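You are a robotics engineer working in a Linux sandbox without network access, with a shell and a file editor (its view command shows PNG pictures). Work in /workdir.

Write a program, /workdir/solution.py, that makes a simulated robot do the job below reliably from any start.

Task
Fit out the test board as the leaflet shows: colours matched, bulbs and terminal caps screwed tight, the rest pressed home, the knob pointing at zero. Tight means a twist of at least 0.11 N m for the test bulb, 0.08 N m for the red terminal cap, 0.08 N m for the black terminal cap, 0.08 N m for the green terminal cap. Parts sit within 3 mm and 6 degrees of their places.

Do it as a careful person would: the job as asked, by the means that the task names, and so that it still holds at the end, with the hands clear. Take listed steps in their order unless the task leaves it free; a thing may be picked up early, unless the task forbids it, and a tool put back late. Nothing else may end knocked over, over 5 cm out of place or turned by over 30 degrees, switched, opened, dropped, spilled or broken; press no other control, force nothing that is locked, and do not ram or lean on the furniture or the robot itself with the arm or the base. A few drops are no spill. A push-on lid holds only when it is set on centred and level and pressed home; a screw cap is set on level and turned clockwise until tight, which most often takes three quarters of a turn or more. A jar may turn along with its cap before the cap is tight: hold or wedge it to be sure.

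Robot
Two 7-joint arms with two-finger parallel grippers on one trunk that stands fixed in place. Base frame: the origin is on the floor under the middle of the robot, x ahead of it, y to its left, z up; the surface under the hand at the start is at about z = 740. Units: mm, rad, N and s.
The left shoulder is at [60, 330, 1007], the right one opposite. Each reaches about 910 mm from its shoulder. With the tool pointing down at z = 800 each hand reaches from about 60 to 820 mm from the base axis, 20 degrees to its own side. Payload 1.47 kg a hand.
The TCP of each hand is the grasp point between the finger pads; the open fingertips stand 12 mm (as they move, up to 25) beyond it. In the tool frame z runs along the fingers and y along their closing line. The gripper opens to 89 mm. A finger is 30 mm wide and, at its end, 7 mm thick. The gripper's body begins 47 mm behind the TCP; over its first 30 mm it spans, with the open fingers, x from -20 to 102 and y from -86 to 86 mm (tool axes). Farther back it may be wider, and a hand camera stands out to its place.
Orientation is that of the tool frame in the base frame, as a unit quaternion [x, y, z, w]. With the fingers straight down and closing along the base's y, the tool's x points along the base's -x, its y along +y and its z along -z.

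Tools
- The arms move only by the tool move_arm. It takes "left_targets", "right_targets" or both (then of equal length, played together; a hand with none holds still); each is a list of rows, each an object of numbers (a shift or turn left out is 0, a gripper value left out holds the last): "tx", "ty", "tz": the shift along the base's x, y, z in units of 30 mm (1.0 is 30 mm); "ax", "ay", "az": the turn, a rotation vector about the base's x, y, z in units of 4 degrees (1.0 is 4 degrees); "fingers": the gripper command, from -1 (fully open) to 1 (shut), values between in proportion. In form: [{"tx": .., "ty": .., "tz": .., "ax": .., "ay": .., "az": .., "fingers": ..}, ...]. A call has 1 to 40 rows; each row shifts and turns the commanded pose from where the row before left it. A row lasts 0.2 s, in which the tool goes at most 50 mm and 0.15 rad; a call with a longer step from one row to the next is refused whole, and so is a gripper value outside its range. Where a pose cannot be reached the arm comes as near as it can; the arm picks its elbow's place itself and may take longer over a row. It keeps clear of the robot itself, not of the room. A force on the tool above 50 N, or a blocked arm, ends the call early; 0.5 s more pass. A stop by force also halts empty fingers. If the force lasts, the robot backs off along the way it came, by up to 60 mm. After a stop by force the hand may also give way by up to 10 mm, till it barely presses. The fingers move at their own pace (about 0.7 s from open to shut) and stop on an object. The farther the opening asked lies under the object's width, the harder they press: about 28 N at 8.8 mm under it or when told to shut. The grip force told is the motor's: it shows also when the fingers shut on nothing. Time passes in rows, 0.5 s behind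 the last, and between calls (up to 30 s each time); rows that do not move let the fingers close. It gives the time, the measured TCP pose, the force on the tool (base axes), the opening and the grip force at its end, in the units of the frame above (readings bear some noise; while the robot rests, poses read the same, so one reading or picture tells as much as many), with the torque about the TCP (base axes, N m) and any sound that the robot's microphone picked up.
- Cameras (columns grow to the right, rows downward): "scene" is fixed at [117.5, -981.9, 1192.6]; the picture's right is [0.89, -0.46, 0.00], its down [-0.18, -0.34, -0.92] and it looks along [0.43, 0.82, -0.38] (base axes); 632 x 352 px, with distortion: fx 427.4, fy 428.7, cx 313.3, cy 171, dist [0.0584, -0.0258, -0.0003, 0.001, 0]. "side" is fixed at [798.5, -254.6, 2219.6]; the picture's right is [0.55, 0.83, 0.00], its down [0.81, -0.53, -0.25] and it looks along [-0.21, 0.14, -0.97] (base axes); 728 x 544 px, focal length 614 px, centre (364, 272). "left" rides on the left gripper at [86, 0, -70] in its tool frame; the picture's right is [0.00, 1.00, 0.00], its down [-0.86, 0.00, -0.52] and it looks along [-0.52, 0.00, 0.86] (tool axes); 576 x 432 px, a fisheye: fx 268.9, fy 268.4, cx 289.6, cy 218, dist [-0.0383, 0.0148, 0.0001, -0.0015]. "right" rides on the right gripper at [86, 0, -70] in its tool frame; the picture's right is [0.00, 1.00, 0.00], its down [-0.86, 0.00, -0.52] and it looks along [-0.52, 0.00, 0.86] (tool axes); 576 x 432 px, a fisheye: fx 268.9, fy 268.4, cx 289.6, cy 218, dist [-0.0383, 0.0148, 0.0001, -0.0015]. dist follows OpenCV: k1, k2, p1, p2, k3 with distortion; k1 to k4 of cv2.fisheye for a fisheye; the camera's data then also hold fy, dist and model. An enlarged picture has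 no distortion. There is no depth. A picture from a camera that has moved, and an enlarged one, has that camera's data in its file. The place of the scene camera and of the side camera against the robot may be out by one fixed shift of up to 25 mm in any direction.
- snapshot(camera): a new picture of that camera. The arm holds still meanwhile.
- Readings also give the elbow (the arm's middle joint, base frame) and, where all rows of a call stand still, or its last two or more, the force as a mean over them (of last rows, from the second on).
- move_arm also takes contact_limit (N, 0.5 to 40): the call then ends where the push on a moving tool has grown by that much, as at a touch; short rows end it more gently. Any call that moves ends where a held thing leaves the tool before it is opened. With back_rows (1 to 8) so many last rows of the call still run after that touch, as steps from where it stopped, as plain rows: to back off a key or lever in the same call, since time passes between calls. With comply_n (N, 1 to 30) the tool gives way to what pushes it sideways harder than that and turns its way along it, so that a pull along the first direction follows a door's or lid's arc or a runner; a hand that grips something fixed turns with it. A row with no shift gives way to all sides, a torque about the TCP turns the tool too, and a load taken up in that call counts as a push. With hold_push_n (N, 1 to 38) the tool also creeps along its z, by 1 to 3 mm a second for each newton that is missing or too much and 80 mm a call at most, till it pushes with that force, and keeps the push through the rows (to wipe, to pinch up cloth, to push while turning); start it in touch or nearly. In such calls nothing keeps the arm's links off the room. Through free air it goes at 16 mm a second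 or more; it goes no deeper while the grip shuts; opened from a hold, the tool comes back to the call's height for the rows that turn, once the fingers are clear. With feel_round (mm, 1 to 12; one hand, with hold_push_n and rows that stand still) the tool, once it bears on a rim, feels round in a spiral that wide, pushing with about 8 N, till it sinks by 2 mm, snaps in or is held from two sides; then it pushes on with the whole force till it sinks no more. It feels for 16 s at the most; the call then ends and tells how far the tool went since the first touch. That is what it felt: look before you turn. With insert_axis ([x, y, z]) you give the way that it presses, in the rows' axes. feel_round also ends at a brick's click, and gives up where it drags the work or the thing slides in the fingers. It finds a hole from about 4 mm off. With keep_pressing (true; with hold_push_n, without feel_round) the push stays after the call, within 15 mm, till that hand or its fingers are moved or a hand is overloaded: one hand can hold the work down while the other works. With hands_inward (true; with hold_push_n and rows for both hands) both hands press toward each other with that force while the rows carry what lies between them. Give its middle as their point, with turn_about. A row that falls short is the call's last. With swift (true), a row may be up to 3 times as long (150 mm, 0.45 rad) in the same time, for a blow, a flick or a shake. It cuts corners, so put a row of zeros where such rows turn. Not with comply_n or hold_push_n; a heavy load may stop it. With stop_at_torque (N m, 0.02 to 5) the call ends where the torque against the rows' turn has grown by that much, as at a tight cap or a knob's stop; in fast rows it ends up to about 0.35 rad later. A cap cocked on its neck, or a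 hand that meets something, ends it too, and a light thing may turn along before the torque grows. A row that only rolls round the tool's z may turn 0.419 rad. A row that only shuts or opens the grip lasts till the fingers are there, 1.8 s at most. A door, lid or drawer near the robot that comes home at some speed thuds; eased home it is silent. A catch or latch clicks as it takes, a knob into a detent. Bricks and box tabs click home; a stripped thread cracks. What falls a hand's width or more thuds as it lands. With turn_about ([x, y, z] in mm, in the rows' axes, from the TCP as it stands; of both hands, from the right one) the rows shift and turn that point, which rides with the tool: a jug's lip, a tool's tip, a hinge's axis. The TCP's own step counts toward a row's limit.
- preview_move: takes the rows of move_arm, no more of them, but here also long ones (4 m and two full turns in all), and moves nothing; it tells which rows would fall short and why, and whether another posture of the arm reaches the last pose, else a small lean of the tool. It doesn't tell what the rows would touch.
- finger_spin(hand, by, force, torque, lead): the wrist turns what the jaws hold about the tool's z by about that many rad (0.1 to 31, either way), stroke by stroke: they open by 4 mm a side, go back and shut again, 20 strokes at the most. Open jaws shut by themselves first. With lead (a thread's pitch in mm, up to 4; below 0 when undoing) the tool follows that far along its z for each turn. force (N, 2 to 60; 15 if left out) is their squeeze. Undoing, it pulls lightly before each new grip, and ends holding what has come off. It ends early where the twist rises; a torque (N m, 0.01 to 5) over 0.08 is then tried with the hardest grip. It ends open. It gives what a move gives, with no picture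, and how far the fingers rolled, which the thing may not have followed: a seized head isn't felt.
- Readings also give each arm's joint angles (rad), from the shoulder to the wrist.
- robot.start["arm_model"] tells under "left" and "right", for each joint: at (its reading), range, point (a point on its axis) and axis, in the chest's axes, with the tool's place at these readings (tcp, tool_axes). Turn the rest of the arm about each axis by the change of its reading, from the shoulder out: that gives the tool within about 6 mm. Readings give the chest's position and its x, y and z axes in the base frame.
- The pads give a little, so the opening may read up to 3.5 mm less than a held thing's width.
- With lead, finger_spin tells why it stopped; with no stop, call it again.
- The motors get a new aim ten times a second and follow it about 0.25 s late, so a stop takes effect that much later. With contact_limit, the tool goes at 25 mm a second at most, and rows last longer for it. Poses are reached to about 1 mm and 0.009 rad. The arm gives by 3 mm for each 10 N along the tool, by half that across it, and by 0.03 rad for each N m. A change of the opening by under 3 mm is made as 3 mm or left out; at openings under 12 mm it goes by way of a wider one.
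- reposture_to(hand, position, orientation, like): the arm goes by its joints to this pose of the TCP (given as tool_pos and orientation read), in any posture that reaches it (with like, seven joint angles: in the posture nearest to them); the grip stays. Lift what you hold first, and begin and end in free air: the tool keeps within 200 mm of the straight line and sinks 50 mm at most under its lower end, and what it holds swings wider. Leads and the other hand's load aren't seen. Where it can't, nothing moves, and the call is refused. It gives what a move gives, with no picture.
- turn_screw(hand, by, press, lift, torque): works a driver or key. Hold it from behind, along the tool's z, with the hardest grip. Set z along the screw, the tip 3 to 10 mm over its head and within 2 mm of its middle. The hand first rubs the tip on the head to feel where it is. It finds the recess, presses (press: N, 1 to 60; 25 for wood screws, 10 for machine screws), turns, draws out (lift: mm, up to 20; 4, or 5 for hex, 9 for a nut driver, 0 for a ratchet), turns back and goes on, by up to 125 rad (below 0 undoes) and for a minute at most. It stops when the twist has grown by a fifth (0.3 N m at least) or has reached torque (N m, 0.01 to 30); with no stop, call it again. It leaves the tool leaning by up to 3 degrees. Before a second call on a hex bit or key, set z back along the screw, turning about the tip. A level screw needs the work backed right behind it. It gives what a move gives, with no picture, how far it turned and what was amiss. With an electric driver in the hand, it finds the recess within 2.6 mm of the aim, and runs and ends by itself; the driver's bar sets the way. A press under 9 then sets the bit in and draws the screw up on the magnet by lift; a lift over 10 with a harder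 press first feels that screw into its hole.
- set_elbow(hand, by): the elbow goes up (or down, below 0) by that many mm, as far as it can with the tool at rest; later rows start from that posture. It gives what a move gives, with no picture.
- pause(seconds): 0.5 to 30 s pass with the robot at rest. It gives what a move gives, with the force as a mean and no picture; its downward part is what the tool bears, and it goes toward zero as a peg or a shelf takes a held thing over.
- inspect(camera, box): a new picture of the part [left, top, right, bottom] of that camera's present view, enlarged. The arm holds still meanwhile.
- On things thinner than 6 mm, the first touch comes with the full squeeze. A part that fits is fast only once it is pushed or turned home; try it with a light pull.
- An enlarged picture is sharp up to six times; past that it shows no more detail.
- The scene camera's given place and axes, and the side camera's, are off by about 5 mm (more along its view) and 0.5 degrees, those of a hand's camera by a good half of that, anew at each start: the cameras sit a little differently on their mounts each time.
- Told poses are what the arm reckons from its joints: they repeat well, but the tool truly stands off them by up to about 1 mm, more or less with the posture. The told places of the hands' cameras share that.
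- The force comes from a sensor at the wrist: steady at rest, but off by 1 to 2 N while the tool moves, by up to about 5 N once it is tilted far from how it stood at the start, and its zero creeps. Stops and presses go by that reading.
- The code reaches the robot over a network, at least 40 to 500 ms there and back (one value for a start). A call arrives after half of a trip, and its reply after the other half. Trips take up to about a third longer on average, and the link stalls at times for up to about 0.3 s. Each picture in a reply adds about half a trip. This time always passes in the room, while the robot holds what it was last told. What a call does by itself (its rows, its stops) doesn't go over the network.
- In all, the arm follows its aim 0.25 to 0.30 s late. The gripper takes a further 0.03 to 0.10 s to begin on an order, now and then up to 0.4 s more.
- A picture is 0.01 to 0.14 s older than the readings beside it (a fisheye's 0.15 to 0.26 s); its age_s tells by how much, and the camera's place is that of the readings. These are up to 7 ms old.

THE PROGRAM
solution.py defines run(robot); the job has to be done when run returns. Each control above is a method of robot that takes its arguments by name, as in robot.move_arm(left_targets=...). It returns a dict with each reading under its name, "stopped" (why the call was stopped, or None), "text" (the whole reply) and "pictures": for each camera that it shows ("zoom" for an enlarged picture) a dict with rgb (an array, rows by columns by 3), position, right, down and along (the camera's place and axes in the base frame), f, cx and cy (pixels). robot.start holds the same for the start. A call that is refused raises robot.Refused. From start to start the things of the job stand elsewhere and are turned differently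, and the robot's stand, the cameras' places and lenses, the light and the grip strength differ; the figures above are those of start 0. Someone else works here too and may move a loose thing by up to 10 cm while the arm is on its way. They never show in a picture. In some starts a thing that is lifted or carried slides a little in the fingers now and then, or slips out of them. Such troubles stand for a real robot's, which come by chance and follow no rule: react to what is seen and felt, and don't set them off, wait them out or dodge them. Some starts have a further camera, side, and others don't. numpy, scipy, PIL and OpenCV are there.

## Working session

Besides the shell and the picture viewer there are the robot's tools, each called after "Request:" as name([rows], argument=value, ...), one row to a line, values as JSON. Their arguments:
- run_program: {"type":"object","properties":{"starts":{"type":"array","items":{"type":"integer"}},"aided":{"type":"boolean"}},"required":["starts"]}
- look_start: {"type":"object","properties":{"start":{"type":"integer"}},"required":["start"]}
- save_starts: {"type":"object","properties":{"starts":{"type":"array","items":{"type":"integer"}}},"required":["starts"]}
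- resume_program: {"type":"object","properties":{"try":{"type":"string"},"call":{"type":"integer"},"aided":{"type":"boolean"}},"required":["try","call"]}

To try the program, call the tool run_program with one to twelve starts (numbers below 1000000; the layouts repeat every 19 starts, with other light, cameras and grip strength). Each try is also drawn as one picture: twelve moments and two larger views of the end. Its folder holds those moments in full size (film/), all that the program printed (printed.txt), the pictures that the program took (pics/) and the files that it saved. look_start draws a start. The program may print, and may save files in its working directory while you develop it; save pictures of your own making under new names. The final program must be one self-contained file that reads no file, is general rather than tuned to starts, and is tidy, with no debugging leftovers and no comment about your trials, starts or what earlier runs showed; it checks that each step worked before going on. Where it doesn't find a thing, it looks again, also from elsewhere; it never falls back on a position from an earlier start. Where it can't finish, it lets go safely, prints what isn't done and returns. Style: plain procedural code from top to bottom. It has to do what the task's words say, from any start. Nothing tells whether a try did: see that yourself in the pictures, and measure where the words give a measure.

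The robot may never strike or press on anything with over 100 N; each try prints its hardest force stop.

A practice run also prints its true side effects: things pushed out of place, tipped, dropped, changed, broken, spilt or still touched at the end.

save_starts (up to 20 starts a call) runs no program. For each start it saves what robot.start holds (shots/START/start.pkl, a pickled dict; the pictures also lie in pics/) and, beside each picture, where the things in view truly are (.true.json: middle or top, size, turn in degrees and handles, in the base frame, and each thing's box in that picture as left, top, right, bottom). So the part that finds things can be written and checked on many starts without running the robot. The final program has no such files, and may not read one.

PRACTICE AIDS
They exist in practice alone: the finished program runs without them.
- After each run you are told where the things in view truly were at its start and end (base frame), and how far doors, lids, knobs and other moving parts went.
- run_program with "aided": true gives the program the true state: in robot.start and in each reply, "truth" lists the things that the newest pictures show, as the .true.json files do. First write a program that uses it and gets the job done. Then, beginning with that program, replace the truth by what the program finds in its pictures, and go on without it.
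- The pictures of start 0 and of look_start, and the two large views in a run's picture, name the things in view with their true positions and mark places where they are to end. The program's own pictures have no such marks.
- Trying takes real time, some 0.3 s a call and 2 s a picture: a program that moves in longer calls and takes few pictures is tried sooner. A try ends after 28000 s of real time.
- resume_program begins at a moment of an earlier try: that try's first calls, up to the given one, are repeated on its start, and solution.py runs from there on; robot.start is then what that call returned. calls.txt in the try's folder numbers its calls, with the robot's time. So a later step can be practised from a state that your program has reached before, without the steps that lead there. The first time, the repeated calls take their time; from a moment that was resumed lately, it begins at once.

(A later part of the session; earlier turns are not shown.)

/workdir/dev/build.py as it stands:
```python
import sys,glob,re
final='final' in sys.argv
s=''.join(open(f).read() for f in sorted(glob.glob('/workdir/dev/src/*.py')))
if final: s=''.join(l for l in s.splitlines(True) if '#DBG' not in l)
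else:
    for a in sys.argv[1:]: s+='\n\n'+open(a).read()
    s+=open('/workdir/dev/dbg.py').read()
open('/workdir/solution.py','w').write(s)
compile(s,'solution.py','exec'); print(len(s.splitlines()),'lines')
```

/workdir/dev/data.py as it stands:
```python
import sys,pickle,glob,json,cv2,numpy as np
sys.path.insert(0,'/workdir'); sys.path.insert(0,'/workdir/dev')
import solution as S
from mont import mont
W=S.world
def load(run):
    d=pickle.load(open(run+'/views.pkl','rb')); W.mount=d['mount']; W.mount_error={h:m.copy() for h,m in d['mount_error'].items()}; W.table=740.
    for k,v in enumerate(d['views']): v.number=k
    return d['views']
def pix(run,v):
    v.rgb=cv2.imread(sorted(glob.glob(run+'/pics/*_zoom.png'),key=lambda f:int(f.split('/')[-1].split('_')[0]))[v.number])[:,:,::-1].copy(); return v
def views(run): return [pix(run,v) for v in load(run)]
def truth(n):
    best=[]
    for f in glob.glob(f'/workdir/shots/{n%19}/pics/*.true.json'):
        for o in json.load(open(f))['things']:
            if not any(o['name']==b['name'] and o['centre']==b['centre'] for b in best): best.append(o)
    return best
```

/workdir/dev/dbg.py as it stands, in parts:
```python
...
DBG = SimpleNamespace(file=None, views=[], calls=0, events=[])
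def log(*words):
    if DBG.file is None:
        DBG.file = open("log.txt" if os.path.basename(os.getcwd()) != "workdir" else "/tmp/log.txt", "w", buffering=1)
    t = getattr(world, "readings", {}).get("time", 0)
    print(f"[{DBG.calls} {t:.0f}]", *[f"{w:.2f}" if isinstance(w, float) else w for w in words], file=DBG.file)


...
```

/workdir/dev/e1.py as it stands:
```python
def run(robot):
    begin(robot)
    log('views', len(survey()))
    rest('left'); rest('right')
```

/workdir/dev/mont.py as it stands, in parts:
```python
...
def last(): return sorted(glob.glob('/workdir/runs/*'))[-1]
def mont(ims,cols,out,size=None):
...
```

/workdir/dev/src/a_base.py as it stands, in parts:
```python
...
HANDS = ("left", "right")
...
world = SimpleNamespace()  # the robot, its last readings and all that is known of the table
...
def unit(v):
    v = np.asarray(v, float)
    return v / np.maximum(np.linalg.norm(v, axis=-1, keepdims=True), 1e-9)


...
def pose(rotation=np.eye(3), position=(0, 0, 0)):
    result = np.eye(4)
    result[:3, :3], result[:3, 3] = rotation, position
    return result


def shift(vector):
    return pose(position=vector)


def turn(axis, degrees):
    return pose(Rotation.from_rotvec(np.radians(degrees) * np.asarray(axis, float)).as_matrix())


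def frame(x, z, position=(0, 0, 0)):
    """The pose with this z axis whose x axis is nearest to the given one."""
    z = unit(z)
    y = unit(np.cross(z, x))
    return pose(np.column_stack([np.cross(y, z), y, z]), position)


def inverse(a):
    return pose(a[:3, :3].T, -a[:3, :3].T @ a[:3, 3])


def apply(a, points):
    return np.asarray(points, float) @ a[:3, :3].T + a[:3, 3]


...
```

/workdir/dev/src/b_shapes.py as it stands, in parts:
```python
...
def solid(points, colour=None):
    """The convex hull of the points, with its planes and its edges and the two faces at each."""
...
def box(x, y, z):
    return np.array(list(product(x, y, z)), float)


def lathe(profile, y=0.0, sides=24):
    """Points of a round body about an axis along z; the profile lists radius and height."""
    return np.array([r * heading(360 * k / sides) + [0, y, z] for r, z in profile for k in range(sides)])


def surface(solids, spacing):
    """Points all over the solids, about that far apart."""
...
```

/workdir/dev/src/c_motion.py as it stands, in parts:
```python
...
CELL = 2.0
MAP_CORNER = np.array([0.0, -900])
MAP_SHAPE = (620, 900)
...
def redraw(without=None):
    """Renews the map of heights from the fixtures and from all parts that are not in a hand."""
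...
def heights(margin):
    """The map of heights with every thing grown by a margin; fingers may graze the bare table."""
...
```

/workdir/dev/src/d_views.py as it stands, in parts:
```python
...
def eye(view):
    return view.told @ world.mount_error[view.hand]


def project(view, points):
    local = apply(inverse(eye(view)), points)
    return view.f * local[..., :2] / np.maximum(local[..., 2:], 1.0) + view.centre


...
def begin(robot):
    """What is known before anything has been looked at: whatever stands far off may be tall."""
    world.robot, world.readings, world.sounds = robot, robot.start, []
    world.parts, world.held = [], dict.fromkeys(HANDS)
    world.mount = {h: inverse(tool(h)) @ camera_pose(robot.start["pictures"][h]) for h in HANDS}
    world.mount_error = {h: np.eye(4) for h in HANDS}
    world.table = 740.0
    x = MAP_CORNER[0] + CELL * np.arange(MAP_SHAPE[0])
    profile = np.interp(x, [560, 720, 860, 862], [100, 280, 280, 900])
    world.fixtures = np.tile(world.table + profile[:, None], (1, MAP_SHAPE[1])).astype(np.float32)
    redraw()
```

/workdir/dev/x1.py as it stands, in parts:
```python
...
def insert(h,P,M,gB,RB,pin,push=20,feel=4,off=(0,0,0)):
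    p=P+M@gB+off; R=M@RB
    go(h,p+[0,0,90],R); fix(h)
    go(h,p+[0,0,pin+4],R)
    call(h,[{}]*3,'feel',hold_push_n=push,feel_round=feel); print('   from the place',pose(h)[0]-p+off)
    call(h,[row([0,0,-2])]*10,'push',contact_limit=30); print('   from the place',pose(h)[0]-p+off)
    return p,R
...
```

View /workdir/pics/a.png

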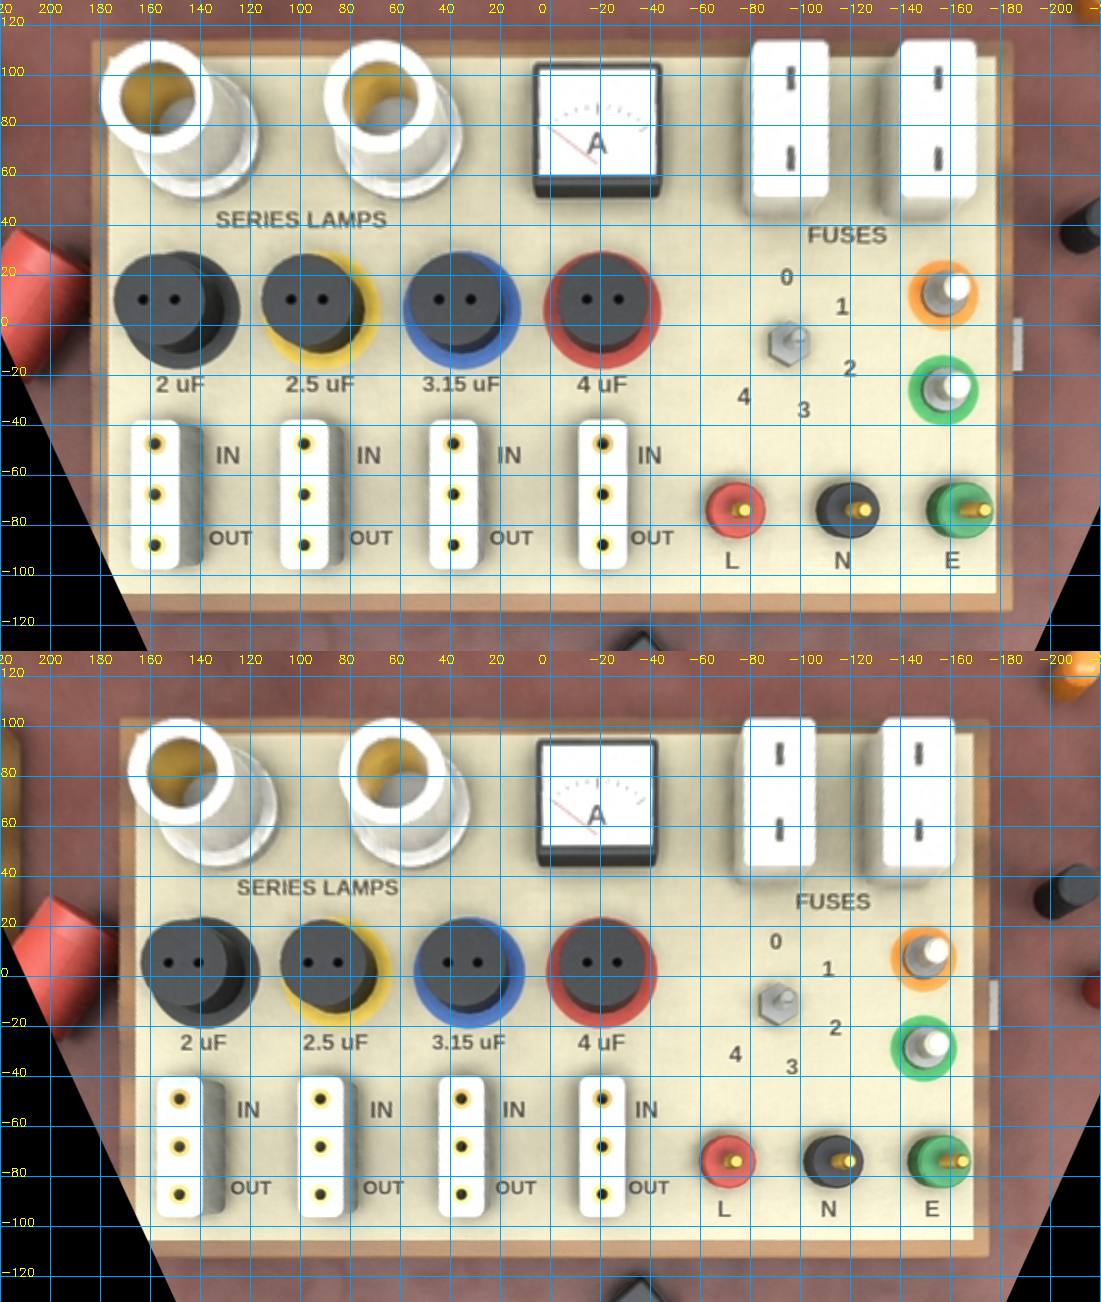

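```bash
cd /workdir/dev && cat >> src/b_shapes.py <<'E'


def edge_samples(solids):
    """Points about a millimetre apart on all edges, with direction, the faces beside them and their solid."""
    rows = []
    for number, body in enumerate(solids):
        for (a, b), faces in zip(body.ends, body.faces):
            length = np.linalg.norm(b - a)
            count = max(round(length), 1)
            rows += [np.r_[a + (b - a) * (k + 0.5) / count, unit(b - a), faces.ravel(), length / count, number]
                     for k in range(count)]
    rows = np.array(rows)
    return SimpleNamespace(points=rows[:, :3], along=rows[:, 3:6], faces=rows[:, 6:12].reshape(-1, 2, 3),
                           length=rows[:, 12], solid=rows[:, 13].astype(int))


# ---------------------------------------------------------------- the parts and the board
# A part's z runs up its axis from the face that meets its seat; its pins lie along its y.

def make_kind(name, family, solids, lying=90):
    corners = np.vstack([s.points for s in solids])
    low, high = corners.min(0), corners.max(0)
    return SimpleNamespace(name=name, family=family, solids=solids, colour=solids[0].colour, corners=corners,
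                           points=surface(solids, 1.8), edges=edge_samples(solids), lying=lying,
                           bottom=low[2], top=high[2], middle=(low + high) / 2,
                           radius=np.linalg.norm(corners - (low + high) / 2, axis=1).max())


def pins(radius, length, spacing, colour):
    return [solid(lathe([(radius, -length), (radius, 1)], y, 10), colour) for y in (-spacing, spacing)]


def slab(x, y, z, rounding):
    """A box about the z axis with its edges cut off."""
    return np.vstack([box((-x + a, x - a), (-y + b, y - b), (z[0] + c, z[1] - c))
                      for a, b, c in rounding * (1 - np.eye(3))])


def dome(radius, centre, first):
    return [(radius * np.cos(a), centre + radius * np.sin(a)) for a in np.radians(np.arange(first, 90, 14))]


FUSE = make_kind("fuse", "fuse", [solid(slab(12, 27, (0, 9), 0.7), "white"), solid(slab(7, 21, (8, 24), 1.0), "white")]
                 + [solid(box((-0.75, 0.75), (y - 4, y + 4), (-12, 1)), "brass") for y in (-15, 15)], 108)
BULB = make_kind("bulb", "bulb", [solid(lathe(dome(22.5, 52.5, -42) + [(13, 28)]), "white"),
                                  solid(lathe([(13, 20), (14.5, 31)]), "white"),
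                                  solid(lathe([(4, 0), (13, 4.5), (13, 21)]), "metal")], 79)
LINK = make_kind("link", "link", [solid(slab(6, 14.5, (0, 22), 1.0), "black")] + pins(1.85, 12, 9.5, "metal"))
CAPACITORS = [make_kind(colour + " capacitor", "capacitor",
                        [solid(lathe([(width / 2, 0), (width / 2, height)]), colour)] + pins(1.5, 9, 6, "brass"))
              for colour, width, height in (("black", 25, 46), ("yellow", 27, 50), ("blue", 30, 52), ("red", 32, 56))]
KNOB = make_kind("knob", "knob", [solid(lathe([(16, 0), (16, 17.5), (14.5, 19)]), "black")])
LENSES = [make_kind(colour + " lens", "lens", [solid(lathe([(8.5, 0)] + dome(8.5, 7.5, 0)), colour)])
          for colour in ("orange", "green")]
CAPS = [make_kind(colour + " terminal cap", "cap", [solid(lathe([(9.4, 0), (9.4, 17), (8.6, 18)]), colour)])
        for colour in ("red", "black", "green")]
KINDS = [FUSE, BULB, *CAPACITORS, LINK, KNOB, *LENSES, *CAPS]

# The board's frame lies in the middle of its face, x away from the robot.
BOARD_HEIGHT = 32.0
COLUMNS = (148, 92, 36, -20)
LINK_HOLES = {"OUT": -77.5, "IN": -58.5}

# The leaflet's steps in their order: the kind of part and its pose on the board.
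STEPS = ([(FUSE, shift([72, y, 18]) @ turn(Z, 90)) for y in (-90, -145)]
         + [(BULB, shift([74, y, 6.5])) for y in (140, 60)]
         + [(kind, shift([6, y, 14.1])) for kind, y in zip(CAPACITORS, COLUMNS)]
         + [(LINK, shift([LINK_HOLES[way], y, 16.4]) @ turn(Z, 90)) for way, y in zip(("OUT", "IN", "IN", "OUT"), COLUMNS)]
         + [(KNOB, shift([-8, -94, 4.5]))]
         + [(kind, shift([x, -156, 3])) for kind, x in zip(LENSES, (12, -26))]
         + [(kind, shift([-74, y, 10])) for kind, y in zip(CAPS, (-72, -116, -160))])

HOLES = np.array([(x, y, 16.45) for x in (-49, -68, -87) for y in COLUMNS]
                 + [(6, y + side, 14.15) for side in (-6, 6) for y in COLUMNS])

BOARD_BODIES = ([box((-114, 114), (-184, 184), (-BOARD_HEIGHT, 0)), box((50, 98), (-44, 4), (0, 12))]
                + [box((-11, 11), (183 * side, 207 * side), (-BOARD_HEIGHT, -26)) for side in (-1, 1)]
                + [box((-96, -40), (y - 9, y + 9), (0, 16)) for y in COLUMNS]
                + [box((42, 102), (y - 15, y + 15), (0, 18)) for y in (-90, -145)]
                + [lathe([(radius, 0), (radius, height)], y) + x * X for x, y, radius, height in
                   [(6, y, 17, 14) for y in COLUMNS] + [(74, y, 22, 27.5) for y in (140, 60)]
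                   + [(-8, -94, 4, 15), (12, -156, 6, 11.5), (-26, -156, 6, 11.5)]
                   + [(-74, y, r, h) for y in (-72, -116, -160) for r, h in ((11, 10), (3, 21.5))]])
E
cat > src/e_scene.py <<'E'


# ---------------------------------------------------------------- colours

# Bounds of log(red / green), log(green / blue) and log brightness.
COLOURS = {"table": ((0.2, 0.56), (-0.05, 0.23), (0, 9)),
           "cream": ((-0.06, 0.12), (0.09, 0.3), (4.7, 9)),
           "wood": ((0.06, 0.42), (0.24, 0.7), (0, 9)),
           "black": ((-0.16, 0.19), (-0.16, 0.19), (0, 4.9)),
           "white": ((-0.15, 0.18), (-0.15, 0.18), (4.55, 9)),
           "metal": ((-0.16, 0.2), (-0.16, 0.19), (0, 9)),
           "brass": ((-0.05, 0.55), (0.24, 2), (0, 9)),
           "red": ((0.56, 3), (-0.1, 0.42), (0, 9)),
           "orange": ((0.12, 1.2), (0.4, 3), (0, 9)),
           "yellow": ((-0.15, 0.3), (0.32, 3), (0, 9)),
           "green": ((-3, -0.22), (0.15, 2), (0, 9)),
           "blue": ((-2, -0.1), (-2, -0.12), (0, 9))}
TABLE_TONE = (0.37, 0.09)


def tones(view, rgb):
    red, green, blue = np.moveaxis(np.log(rgb[..., :3] + np.float32(4)), -1, 0)
    cast = world.cast[view.hand]
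    return np.stack([red - green - cast[0], green - blue - cast[1], (red + green + blue) / 3], -1)


def likeness(tone, colour):
    """From 1, well within the colour's bounds, to -1, well outside them."""
    low, high = np.float32(COLOURS[colour]).T
    inside = np.minimum(tone - low, high - tone) / np.float32([0.05, 0.05, 0.15])
    return np.clip(np.minimum(np.minimum(inside[..., 0], inside[..., 1]), inside[..., 2]), -1, 1)


def balance_colours(views):
    """Measures each camera's colour cast on the table top."""
    for hand in HANDS:
        world.cast[hand] = (0.0, 0.0)
        tone = np.vstack([tones(v, v.rgb[::8, ::8]).reshape(-1, 3) for v in views if v.hand == hand])
        world.cast[hand] = (np.median(tone[likeness(tone, "table") > 0, :2], axis=0) - TABLE_TONE).tolist()


def overhead(view, image, corner, shape, step, level):
    """A view's image laid onto a level grid whose rows run along x; NaN where it shows nothing."""
    lens = np.array([[view.f, 0, view.centre[0]], [0, view.f, view.centre[1]], [0, 0, 1]])
    grid = np.array([[0, step, corner[0]], [step, 0, corner[1]], [0, 0, level], [0, 0, 1]])
    return cv2.warpPerspective(np.float32(image), lens @ inverse(eye(view))[:3] @ grid, shape[::-1],
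                               flags=cv2.INTER_LINEAR | cv2.WARP_INVERSE_MAP, borderValue=(np.nan,) * 4)


def mosaic(views, images, level, combine=np.add):
    """The views' images over the whole map: their mean, or their least or greatest; -1 where none shows."""
    total, count = np.zeros(MAP_SHAPE, np.float32), np.zeros(MAP_SHAPE, np.float32)
    for view, image in zip(views, images):
        layer = overhead(view, image, MAP_CORNER, MAP_SHAPE, CELL, level)
        shown = np.isfinite(layer)
        total = np.where(shown, np.where(count > 0, combine(total, layer), layer), total)
        count += shown
    return np.where(count > 0, total / (np.maximum(count, 1) if combine is np.add else 1), -1)


def colour_mosaic(views, colour, level, combine=np.add):
    return mosaic(views, (likeness(tones(v, v.rgb), colour) for v in views), level, combine)


def patches(mask, least_area):
    """The connected patches of a map, largest first, each as its points' x and y."""
    count, labels, stats, _ = cv2.connectedComponentsWithStats(np.uint8(mask))
    return [np.float32(MAP_CORNER + CELL * np.argwhere(labels == k))
            for k in sorted(range(1, count), key=lambda k: -stats[k, 4]) if stats[k, 4] * CELL ** 2 >= least_area]


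def paint(image, points, value):
    """Fills the convex hull of points given as column and row."""
    hull = cv2.convexHull(np.int32(np.clip(points, -8000, 8000) * 16))
    return cv2.fillConvexPoly(image, hull, value, shift=4)


def footprint(points):
    return paint(np.zeros(MAP_SHAPE, np.uint8), (points[:, 1::-1] - MAP_CORNER[::-1]) / CELL, 1) > 0


def opened(mask, size):
    return cv2.morphologyEx(np.uint8(mask), cv2.MORPH_OPEN, np.ones((size, size))) > 0


# ---------------------------------------------------------------- the board and the cameras

def find_board(views):
    """Roughly: where a cream rectangle of the board's size fits best."""
    cream = np.float32(colour_mosaic(views, "cream", world.table + BOARD_HEIGHT))
    best = -np.inf
    for yaw in range(-20, 21, 2):
        pattern = np.zeros((200, 240), np.float32)
        for grow, value in ((14, -1), (0, 1)):
            corners = apply(turn(Z, yaw), box((-108 - grow, 108 + grow), (-178 - grow, 178 + grow), (0,)))
            paint(pattern, corners[:, 1::-1] / CELL + [120, 100], value)
        score = cv2.matchTemplate(cream, pattern, cv2.TM_CCORR)
        if score.max() > best:
            best, spot = score.max(), np.unravel_index(score.argmax(), score.shape)
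            middle = MAP_CORNER + CELL * np.add(spot, [100, 120])
            world.board = shift([*middle, world.table + BOARD_HEIGHT]) @ turn(Z, yaw)


def peak(score):
    """Where a map is highest, to a fraction of a cell."""
    i, j = np.add(np.unravel_index(score[1:-1, 1:-1].argmax(), np.subtract(score.shape, 2)), 1)
    return [i, j] + np.clip([(a - c) / (2 * min(a + c - 2 * b, -1e-9))
                             for a, b, c in (score[i - 1:i + 2, j], score[i, j - 1:j + 2])], -1, 1)


def find_holes(view, reach):
    """The board's empty holes in a view, as their numbers and pixels."""
    step, places, scores = 0.25, apply(world.board, HOLES), {}
    pattern = -np.float32(np.clip(2.2 - step * np.hypot(*np.mgrid[-18:19, -18:19]), 0, 0.4))
    count = int(reach / step)
    grey = view.rgb.mean(2)
    for number, place in enumerate(places):
        patch = overhead(view, grey, place[:2] - step * (count + 18), (2 * count + 37,) * 2, step, place[2])
        if np.isfinite(patch).all():
            scores[number] = cv2.matchTemplate(patch, pattern, cv2.TM_CCOEFF_NORMED)
    if len(scores) < 8:
        return [], []
    near = np.hypot(*(np.moveaxis(np.indices((2 * count + 1,) * 2), 0, -1) - peak(sum(scores.values()))).T).T < 8
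    numbers = [n for n, score in scores.items() if score[near].max() > 0.6]
    spots = [places[n] + [*(step * (peak(np.where(near, scores[n], -1)) - count)), 0] for n in numbers]
    return numbers, project(view, np.reshape(spots, (-1, 3)))


def small_move(change):
    """The pose for three shifts in mm and a rotation vector in degrees."""
    return pose(Rotation.from_rotvec(np.radians(change[3:])).as_matrix(), change[:3])


def true_up(views):
    """Fits the board's pose and the cameras' mounting errors to the holes; the arms may stand a little off."""
    rough, values = world.board, np.zeros(16)
    for reach in (10, 4):
        seen = [(view, *find_holes(view, reach)) for view in views]
        seen = [sight for sight in seen if len(sight[1]) >= 8]
        if min(sum(sight[0].hand == hand for sight in seen) for hand in HANDS) < 2:
            return False

        def misfit(values):
            world.board = rough @ small_move(np.r_[values[:3], 0, 0, values[3]])
            world.mount_error = {"left": small_move(values[4:10]), "right": small_move(values[10:16])}
            pixels = [(project(view, apply(world.board, HOLES[numbers]) + off) - spots).ravel() / 0.4
                      for (view, numbers, spots), off in zip(seen, values[16:].reshape(-1, 3))]
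            return np.concatenate(pixels + [values[16:] / 0.4, values[2:3] / 0.7,
                                            values[4:16] / np.tile([3, 3, 3, 0.4, 0.4, 0.4], 2)])

        fit = least_squares(misfit, np.r_[values[:16], np.zeros(3 * len(seen))], loss="soft_l1", max_nfev=30)
        values, error = fit.x, np.median(np.abs(misfit(fit.x)))
        log("true_up", len(seen), sum(len(s[1]) for s in seen), error, world.board[:3, 3], values[3:16], np.abs(values[16:]).max())  #DBG
    world.table = world.board[2, 3] - BOARD_HEIGHT
    return error < 1.5


# ---------------------------------------------------------------- the other fixtures

RACK_HEIGHT = 16.0
LEAFLET_HEIGHT = 275.0
LEAFLET_SLOPE = 2.2


def prism(corners, low, high):
    return np.array([(x, y, z) for x, y in corners for z in (low, high)])


def find_leaflet(views, on_table):
    """The ends of the leaflet's foot: the straight near edge of the large white patch, left end last."""
    white = colour_mosaic(views, "white", world.table, np.maximum) > 0
    bare = colour_mosaic(views, "table", world.table, np.maximum) > 0
    x = MAP_CORNER[0] + CELL * np.arange(MAP_SHAPE[0])[:, None]
    found = patches(opened(white & ~bare & on_table & (x > world.board[0, 3] + 120), 5), 15000)
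    if not found:
        return None
    front = np.array([(found[0][found[0][:, 1] == y, 0].min(), y) for y in np.unique(found[0][:, 1])])
    lines = [np.polyfit(*front[[k, k + 40]].T[::-1], 1) for k in range(0, len(front) - 40, 3)]
    on_line = max((np.abs(np.polyval(line, front[:, 1]) - front[:, 0]) < 3 for line in lines), key=np.sum)
    line = np.polyfit(*front[on_line].T[::-1], 1)
    return np.array([[np.polyval(line, y), y, world.table] for y in front[on_line, 1][[0, -1]]])


def map_fixtures(views):
    """Finds the table's edges, the racks and the leaflet, and draws them and the board into the map of heights."""
    table = patches(opened(colour_mosaic(views, "table", world.table) > 0.3, 5), 3000)
    (near, right), (far, left) = np.percentile(np.vstack(table), [0.02, 99.98], axis=0)
    world.table_top = box((near, far), (right, left), (world.table,))
    on_table = footprint(world.table_top)
    world.clutter = [apply(world.board, body) for body in BOARD_BODIES]
    rim = footprint(apply(world.board, box((-121, 121), (-191, 191), (0,))))
    wood = colour_mosaic(views, "wood", world.table + RACK_HEIGHT - 1) > 0.4
    world.racks = []
    ground = np.moveaxis(np.indices(MAP_SHAPE), 0, -1) * CELL + MAP_CORNER
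    fixtures = np.where(ground[..., 0] > far - 10, world.table + 900, world.table)
    foot = find_leaflet(views, on_table)
    if foot is not None:
        along, width = unit(foot[1] - foot[0]), np.linalg.norm(foot[1] - foot[0])
        leaflet = frame(np.cross(along, Z), Z, foot[0])
        back, across = np.moveaxis((ground - foot[0, :2]) @ leaflet[:2, :2], -1, 0)
        covered = (back > -2) & (across > -4) & (across < width + 4)
        rise = np.clip(LEAFLET_SLOPE * (back + 4), 0, LEAFLET_HEIGHT)
        fixtures = np.maximum(fixtures, world.table + covered * rise)
        sheet = [(-2, 0), (LEAFLET_HEIGHT / LEAFLET_SLOPE, LEAFLET_HEIGHT), (230, LEAFLET_HEIGHT), (230, 0)]
        world.clutter.append(apply(leaflet, [(x, y, z) for x, z in sheet for y in (-4, width + 4)]))
        wood &= ~covered
    for patch in patches(opened(wood & on_table & ~rim, 15), 4000):
        world.racks.append(prism(cv2.boxPoints(cv2.minAreaRect(patch)), world.table, world.table + RACK_HEIGHT))
    for body in world.clutter[:len(BOARD_BODIES)] + world.racks:
        fixtures = np.maximum(fixtures, footprint(body) * body[:, 2].max())
    world.fixtures = np.float32(fixtures)
    log("table", near, far, right, left, "leaflet", None if foot is None else foot[:, :2].ravel(), "racks", [np.r_[r.mean(0)[:2], np.ptp(r, axis=0)[:2]] for r in world.racks])  #DBG
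    redraw()
E
sed -i 's/    world.mount_error = {h: np.eye(4) for h in HANDS}/&\n    world.cast = dict.fromkeys(HANDS, (0.0, 0.0))/' src/d_views.py
cd .. && python3 dev/build.py dev/e1.py && cat > /tmp/c3.py <<'E'
import sys; sys.path.insert(0,'/workdir/dev')
from data import *
import time
ims=[]
for n in (3,4,14):
    V=views(f'runs/011_start{n}'); W.cast={}; W.parts=[]; W.mount_error={h:np.eye(4) for h in S.HANDS}
    t=time.time(); S.balance_colours(V); S.find_board(V); print(W.cast,W.board[:3,3],time.time()-t)
    print(S.true_up(V),time.time()-t); S.map_fixtures(V); print(time.time()-t)
    M=np.stack([S.mosaic(V,(v.rgb[...,c] for v in V),745) for c in range(3)],-1).clip(0,255).astype(np.uint8)
    M[cv2.morphologyEx(np.minimum(W.fixtures,760),cv2.MORPH_GRADIENT,np.ones((2,2)))>3]=(0,255,255)
    ims.append(M[::-1,::-1][70:520,100:800])
mont(ims,2,'pics/a.png')
E
python3 /tmp/c3.py; cat /tmp/log.txt
```

```text
894 lines
{'left': [0.0005964088439941451, 0.017420444488525394], 'right': [-0.021693344116210933, -0.013038959503173825]} [ 526. -104.  772.] 0.43940067291259766
False 0.6414186954498291
1.9109857082366943
{'left': [0.008898143768310551, 0.0027815437316894565], 'right': [0.017765407562255864, -0.007479038238525387]} [578.  98. 772.] 0.3581697940826416
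False 0.5625271797180176
1.6444287300109863
{'left': [0.03546512603759766, 0.025310668945312503], 'right': [-0.0366722297668457, -0.022989120483398434]} [524. -58. 772.] 0.3374006748199463
True 0.8407878875732422
1.8541326522827148
[0 0] table 292.00 1000.00 -708.00 494.00 leaflet [ 753.03 -358.    708.39   60.  ] racks [array([512., 232., 280., 160.]), array([ 607., -437.,   74.,   54.])]
[0 0] table 342.00 1050.00 -512.00 702.00 leaflet [ 779.98 -202.    728.08  222.  ] racks [array([565., 435., 282., 162.]), array([ 643., -279.,   82.,  114.])]
[0 0] true_up 4 53 0.12 [525.62 -55.13 771.83] [ 0.06  0.45 -2.12 -1.24 -0.28 -0.26  0.19 -0.68 -0.59 -5.5  -0.05 -0.31 -0.02] 0.10
[0 0] true_up 4 60 0.09 [525.72 -54.94 771.83] [ 0.08  0.24 -2.23 -1.27 -0.3  -0.26  0.18 -0.54 -0.5  -5.56 -0.01 -0.35 -0.03] 0.11
[0 0] table 296.00 994.00 -654.00 544.00 leaflet [ 735.43 -184.    764.32  232.  ] racks [array([517.87, 285.45, 285.66, 169.81]), array([ 701., -334.,   74.,   60.])]
```

```bash
cd /workdir && python3 - <<'E'
s=open('dev/src/e_scene.py').read()
s=s.replace("""    wood = colour_mosaic(views, "wood", world.table + RACK_HEIGHT - 1) > 0.4
""","""    wood = ~opened(colour_mosaic(views, "wood", world.table + RACK_HEIGHT - 1) < 0.4, 5)
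""")
open('dev/src/e_scene.py','w').write(s)
E
python3 dev/build.py dev/e1.py && python3 /tmp/c3.py >/dev/null; grep table /tmp/log.txt
```

```text
894 lines
[0 0] table 292.00 1000.00 -708.00 494.00 leaflet [ 753.03 -358.    708.39   60.  ] racks [array([512., 232., 280., 160.]), array([ 607., -437.,   74.,  122.])]
[0 0] table 342.00 1050.00 -512.00 702.00 leaflet [ 779.98 -202.    728.08  222.  ] racks [array([565., 435., 282., 162.]), array([ 640.75, -275.97,   95.91,  131.45])]
[0 0] table 296.00 994.00 -654.00 544.00 leaflet [ 735.43 -184.    764.32  232.  ] racks [array([517.62, 285.25, 285.67, 170.53]), array([ 700.84, -333.7 ,  103.22,  137.73])]
```

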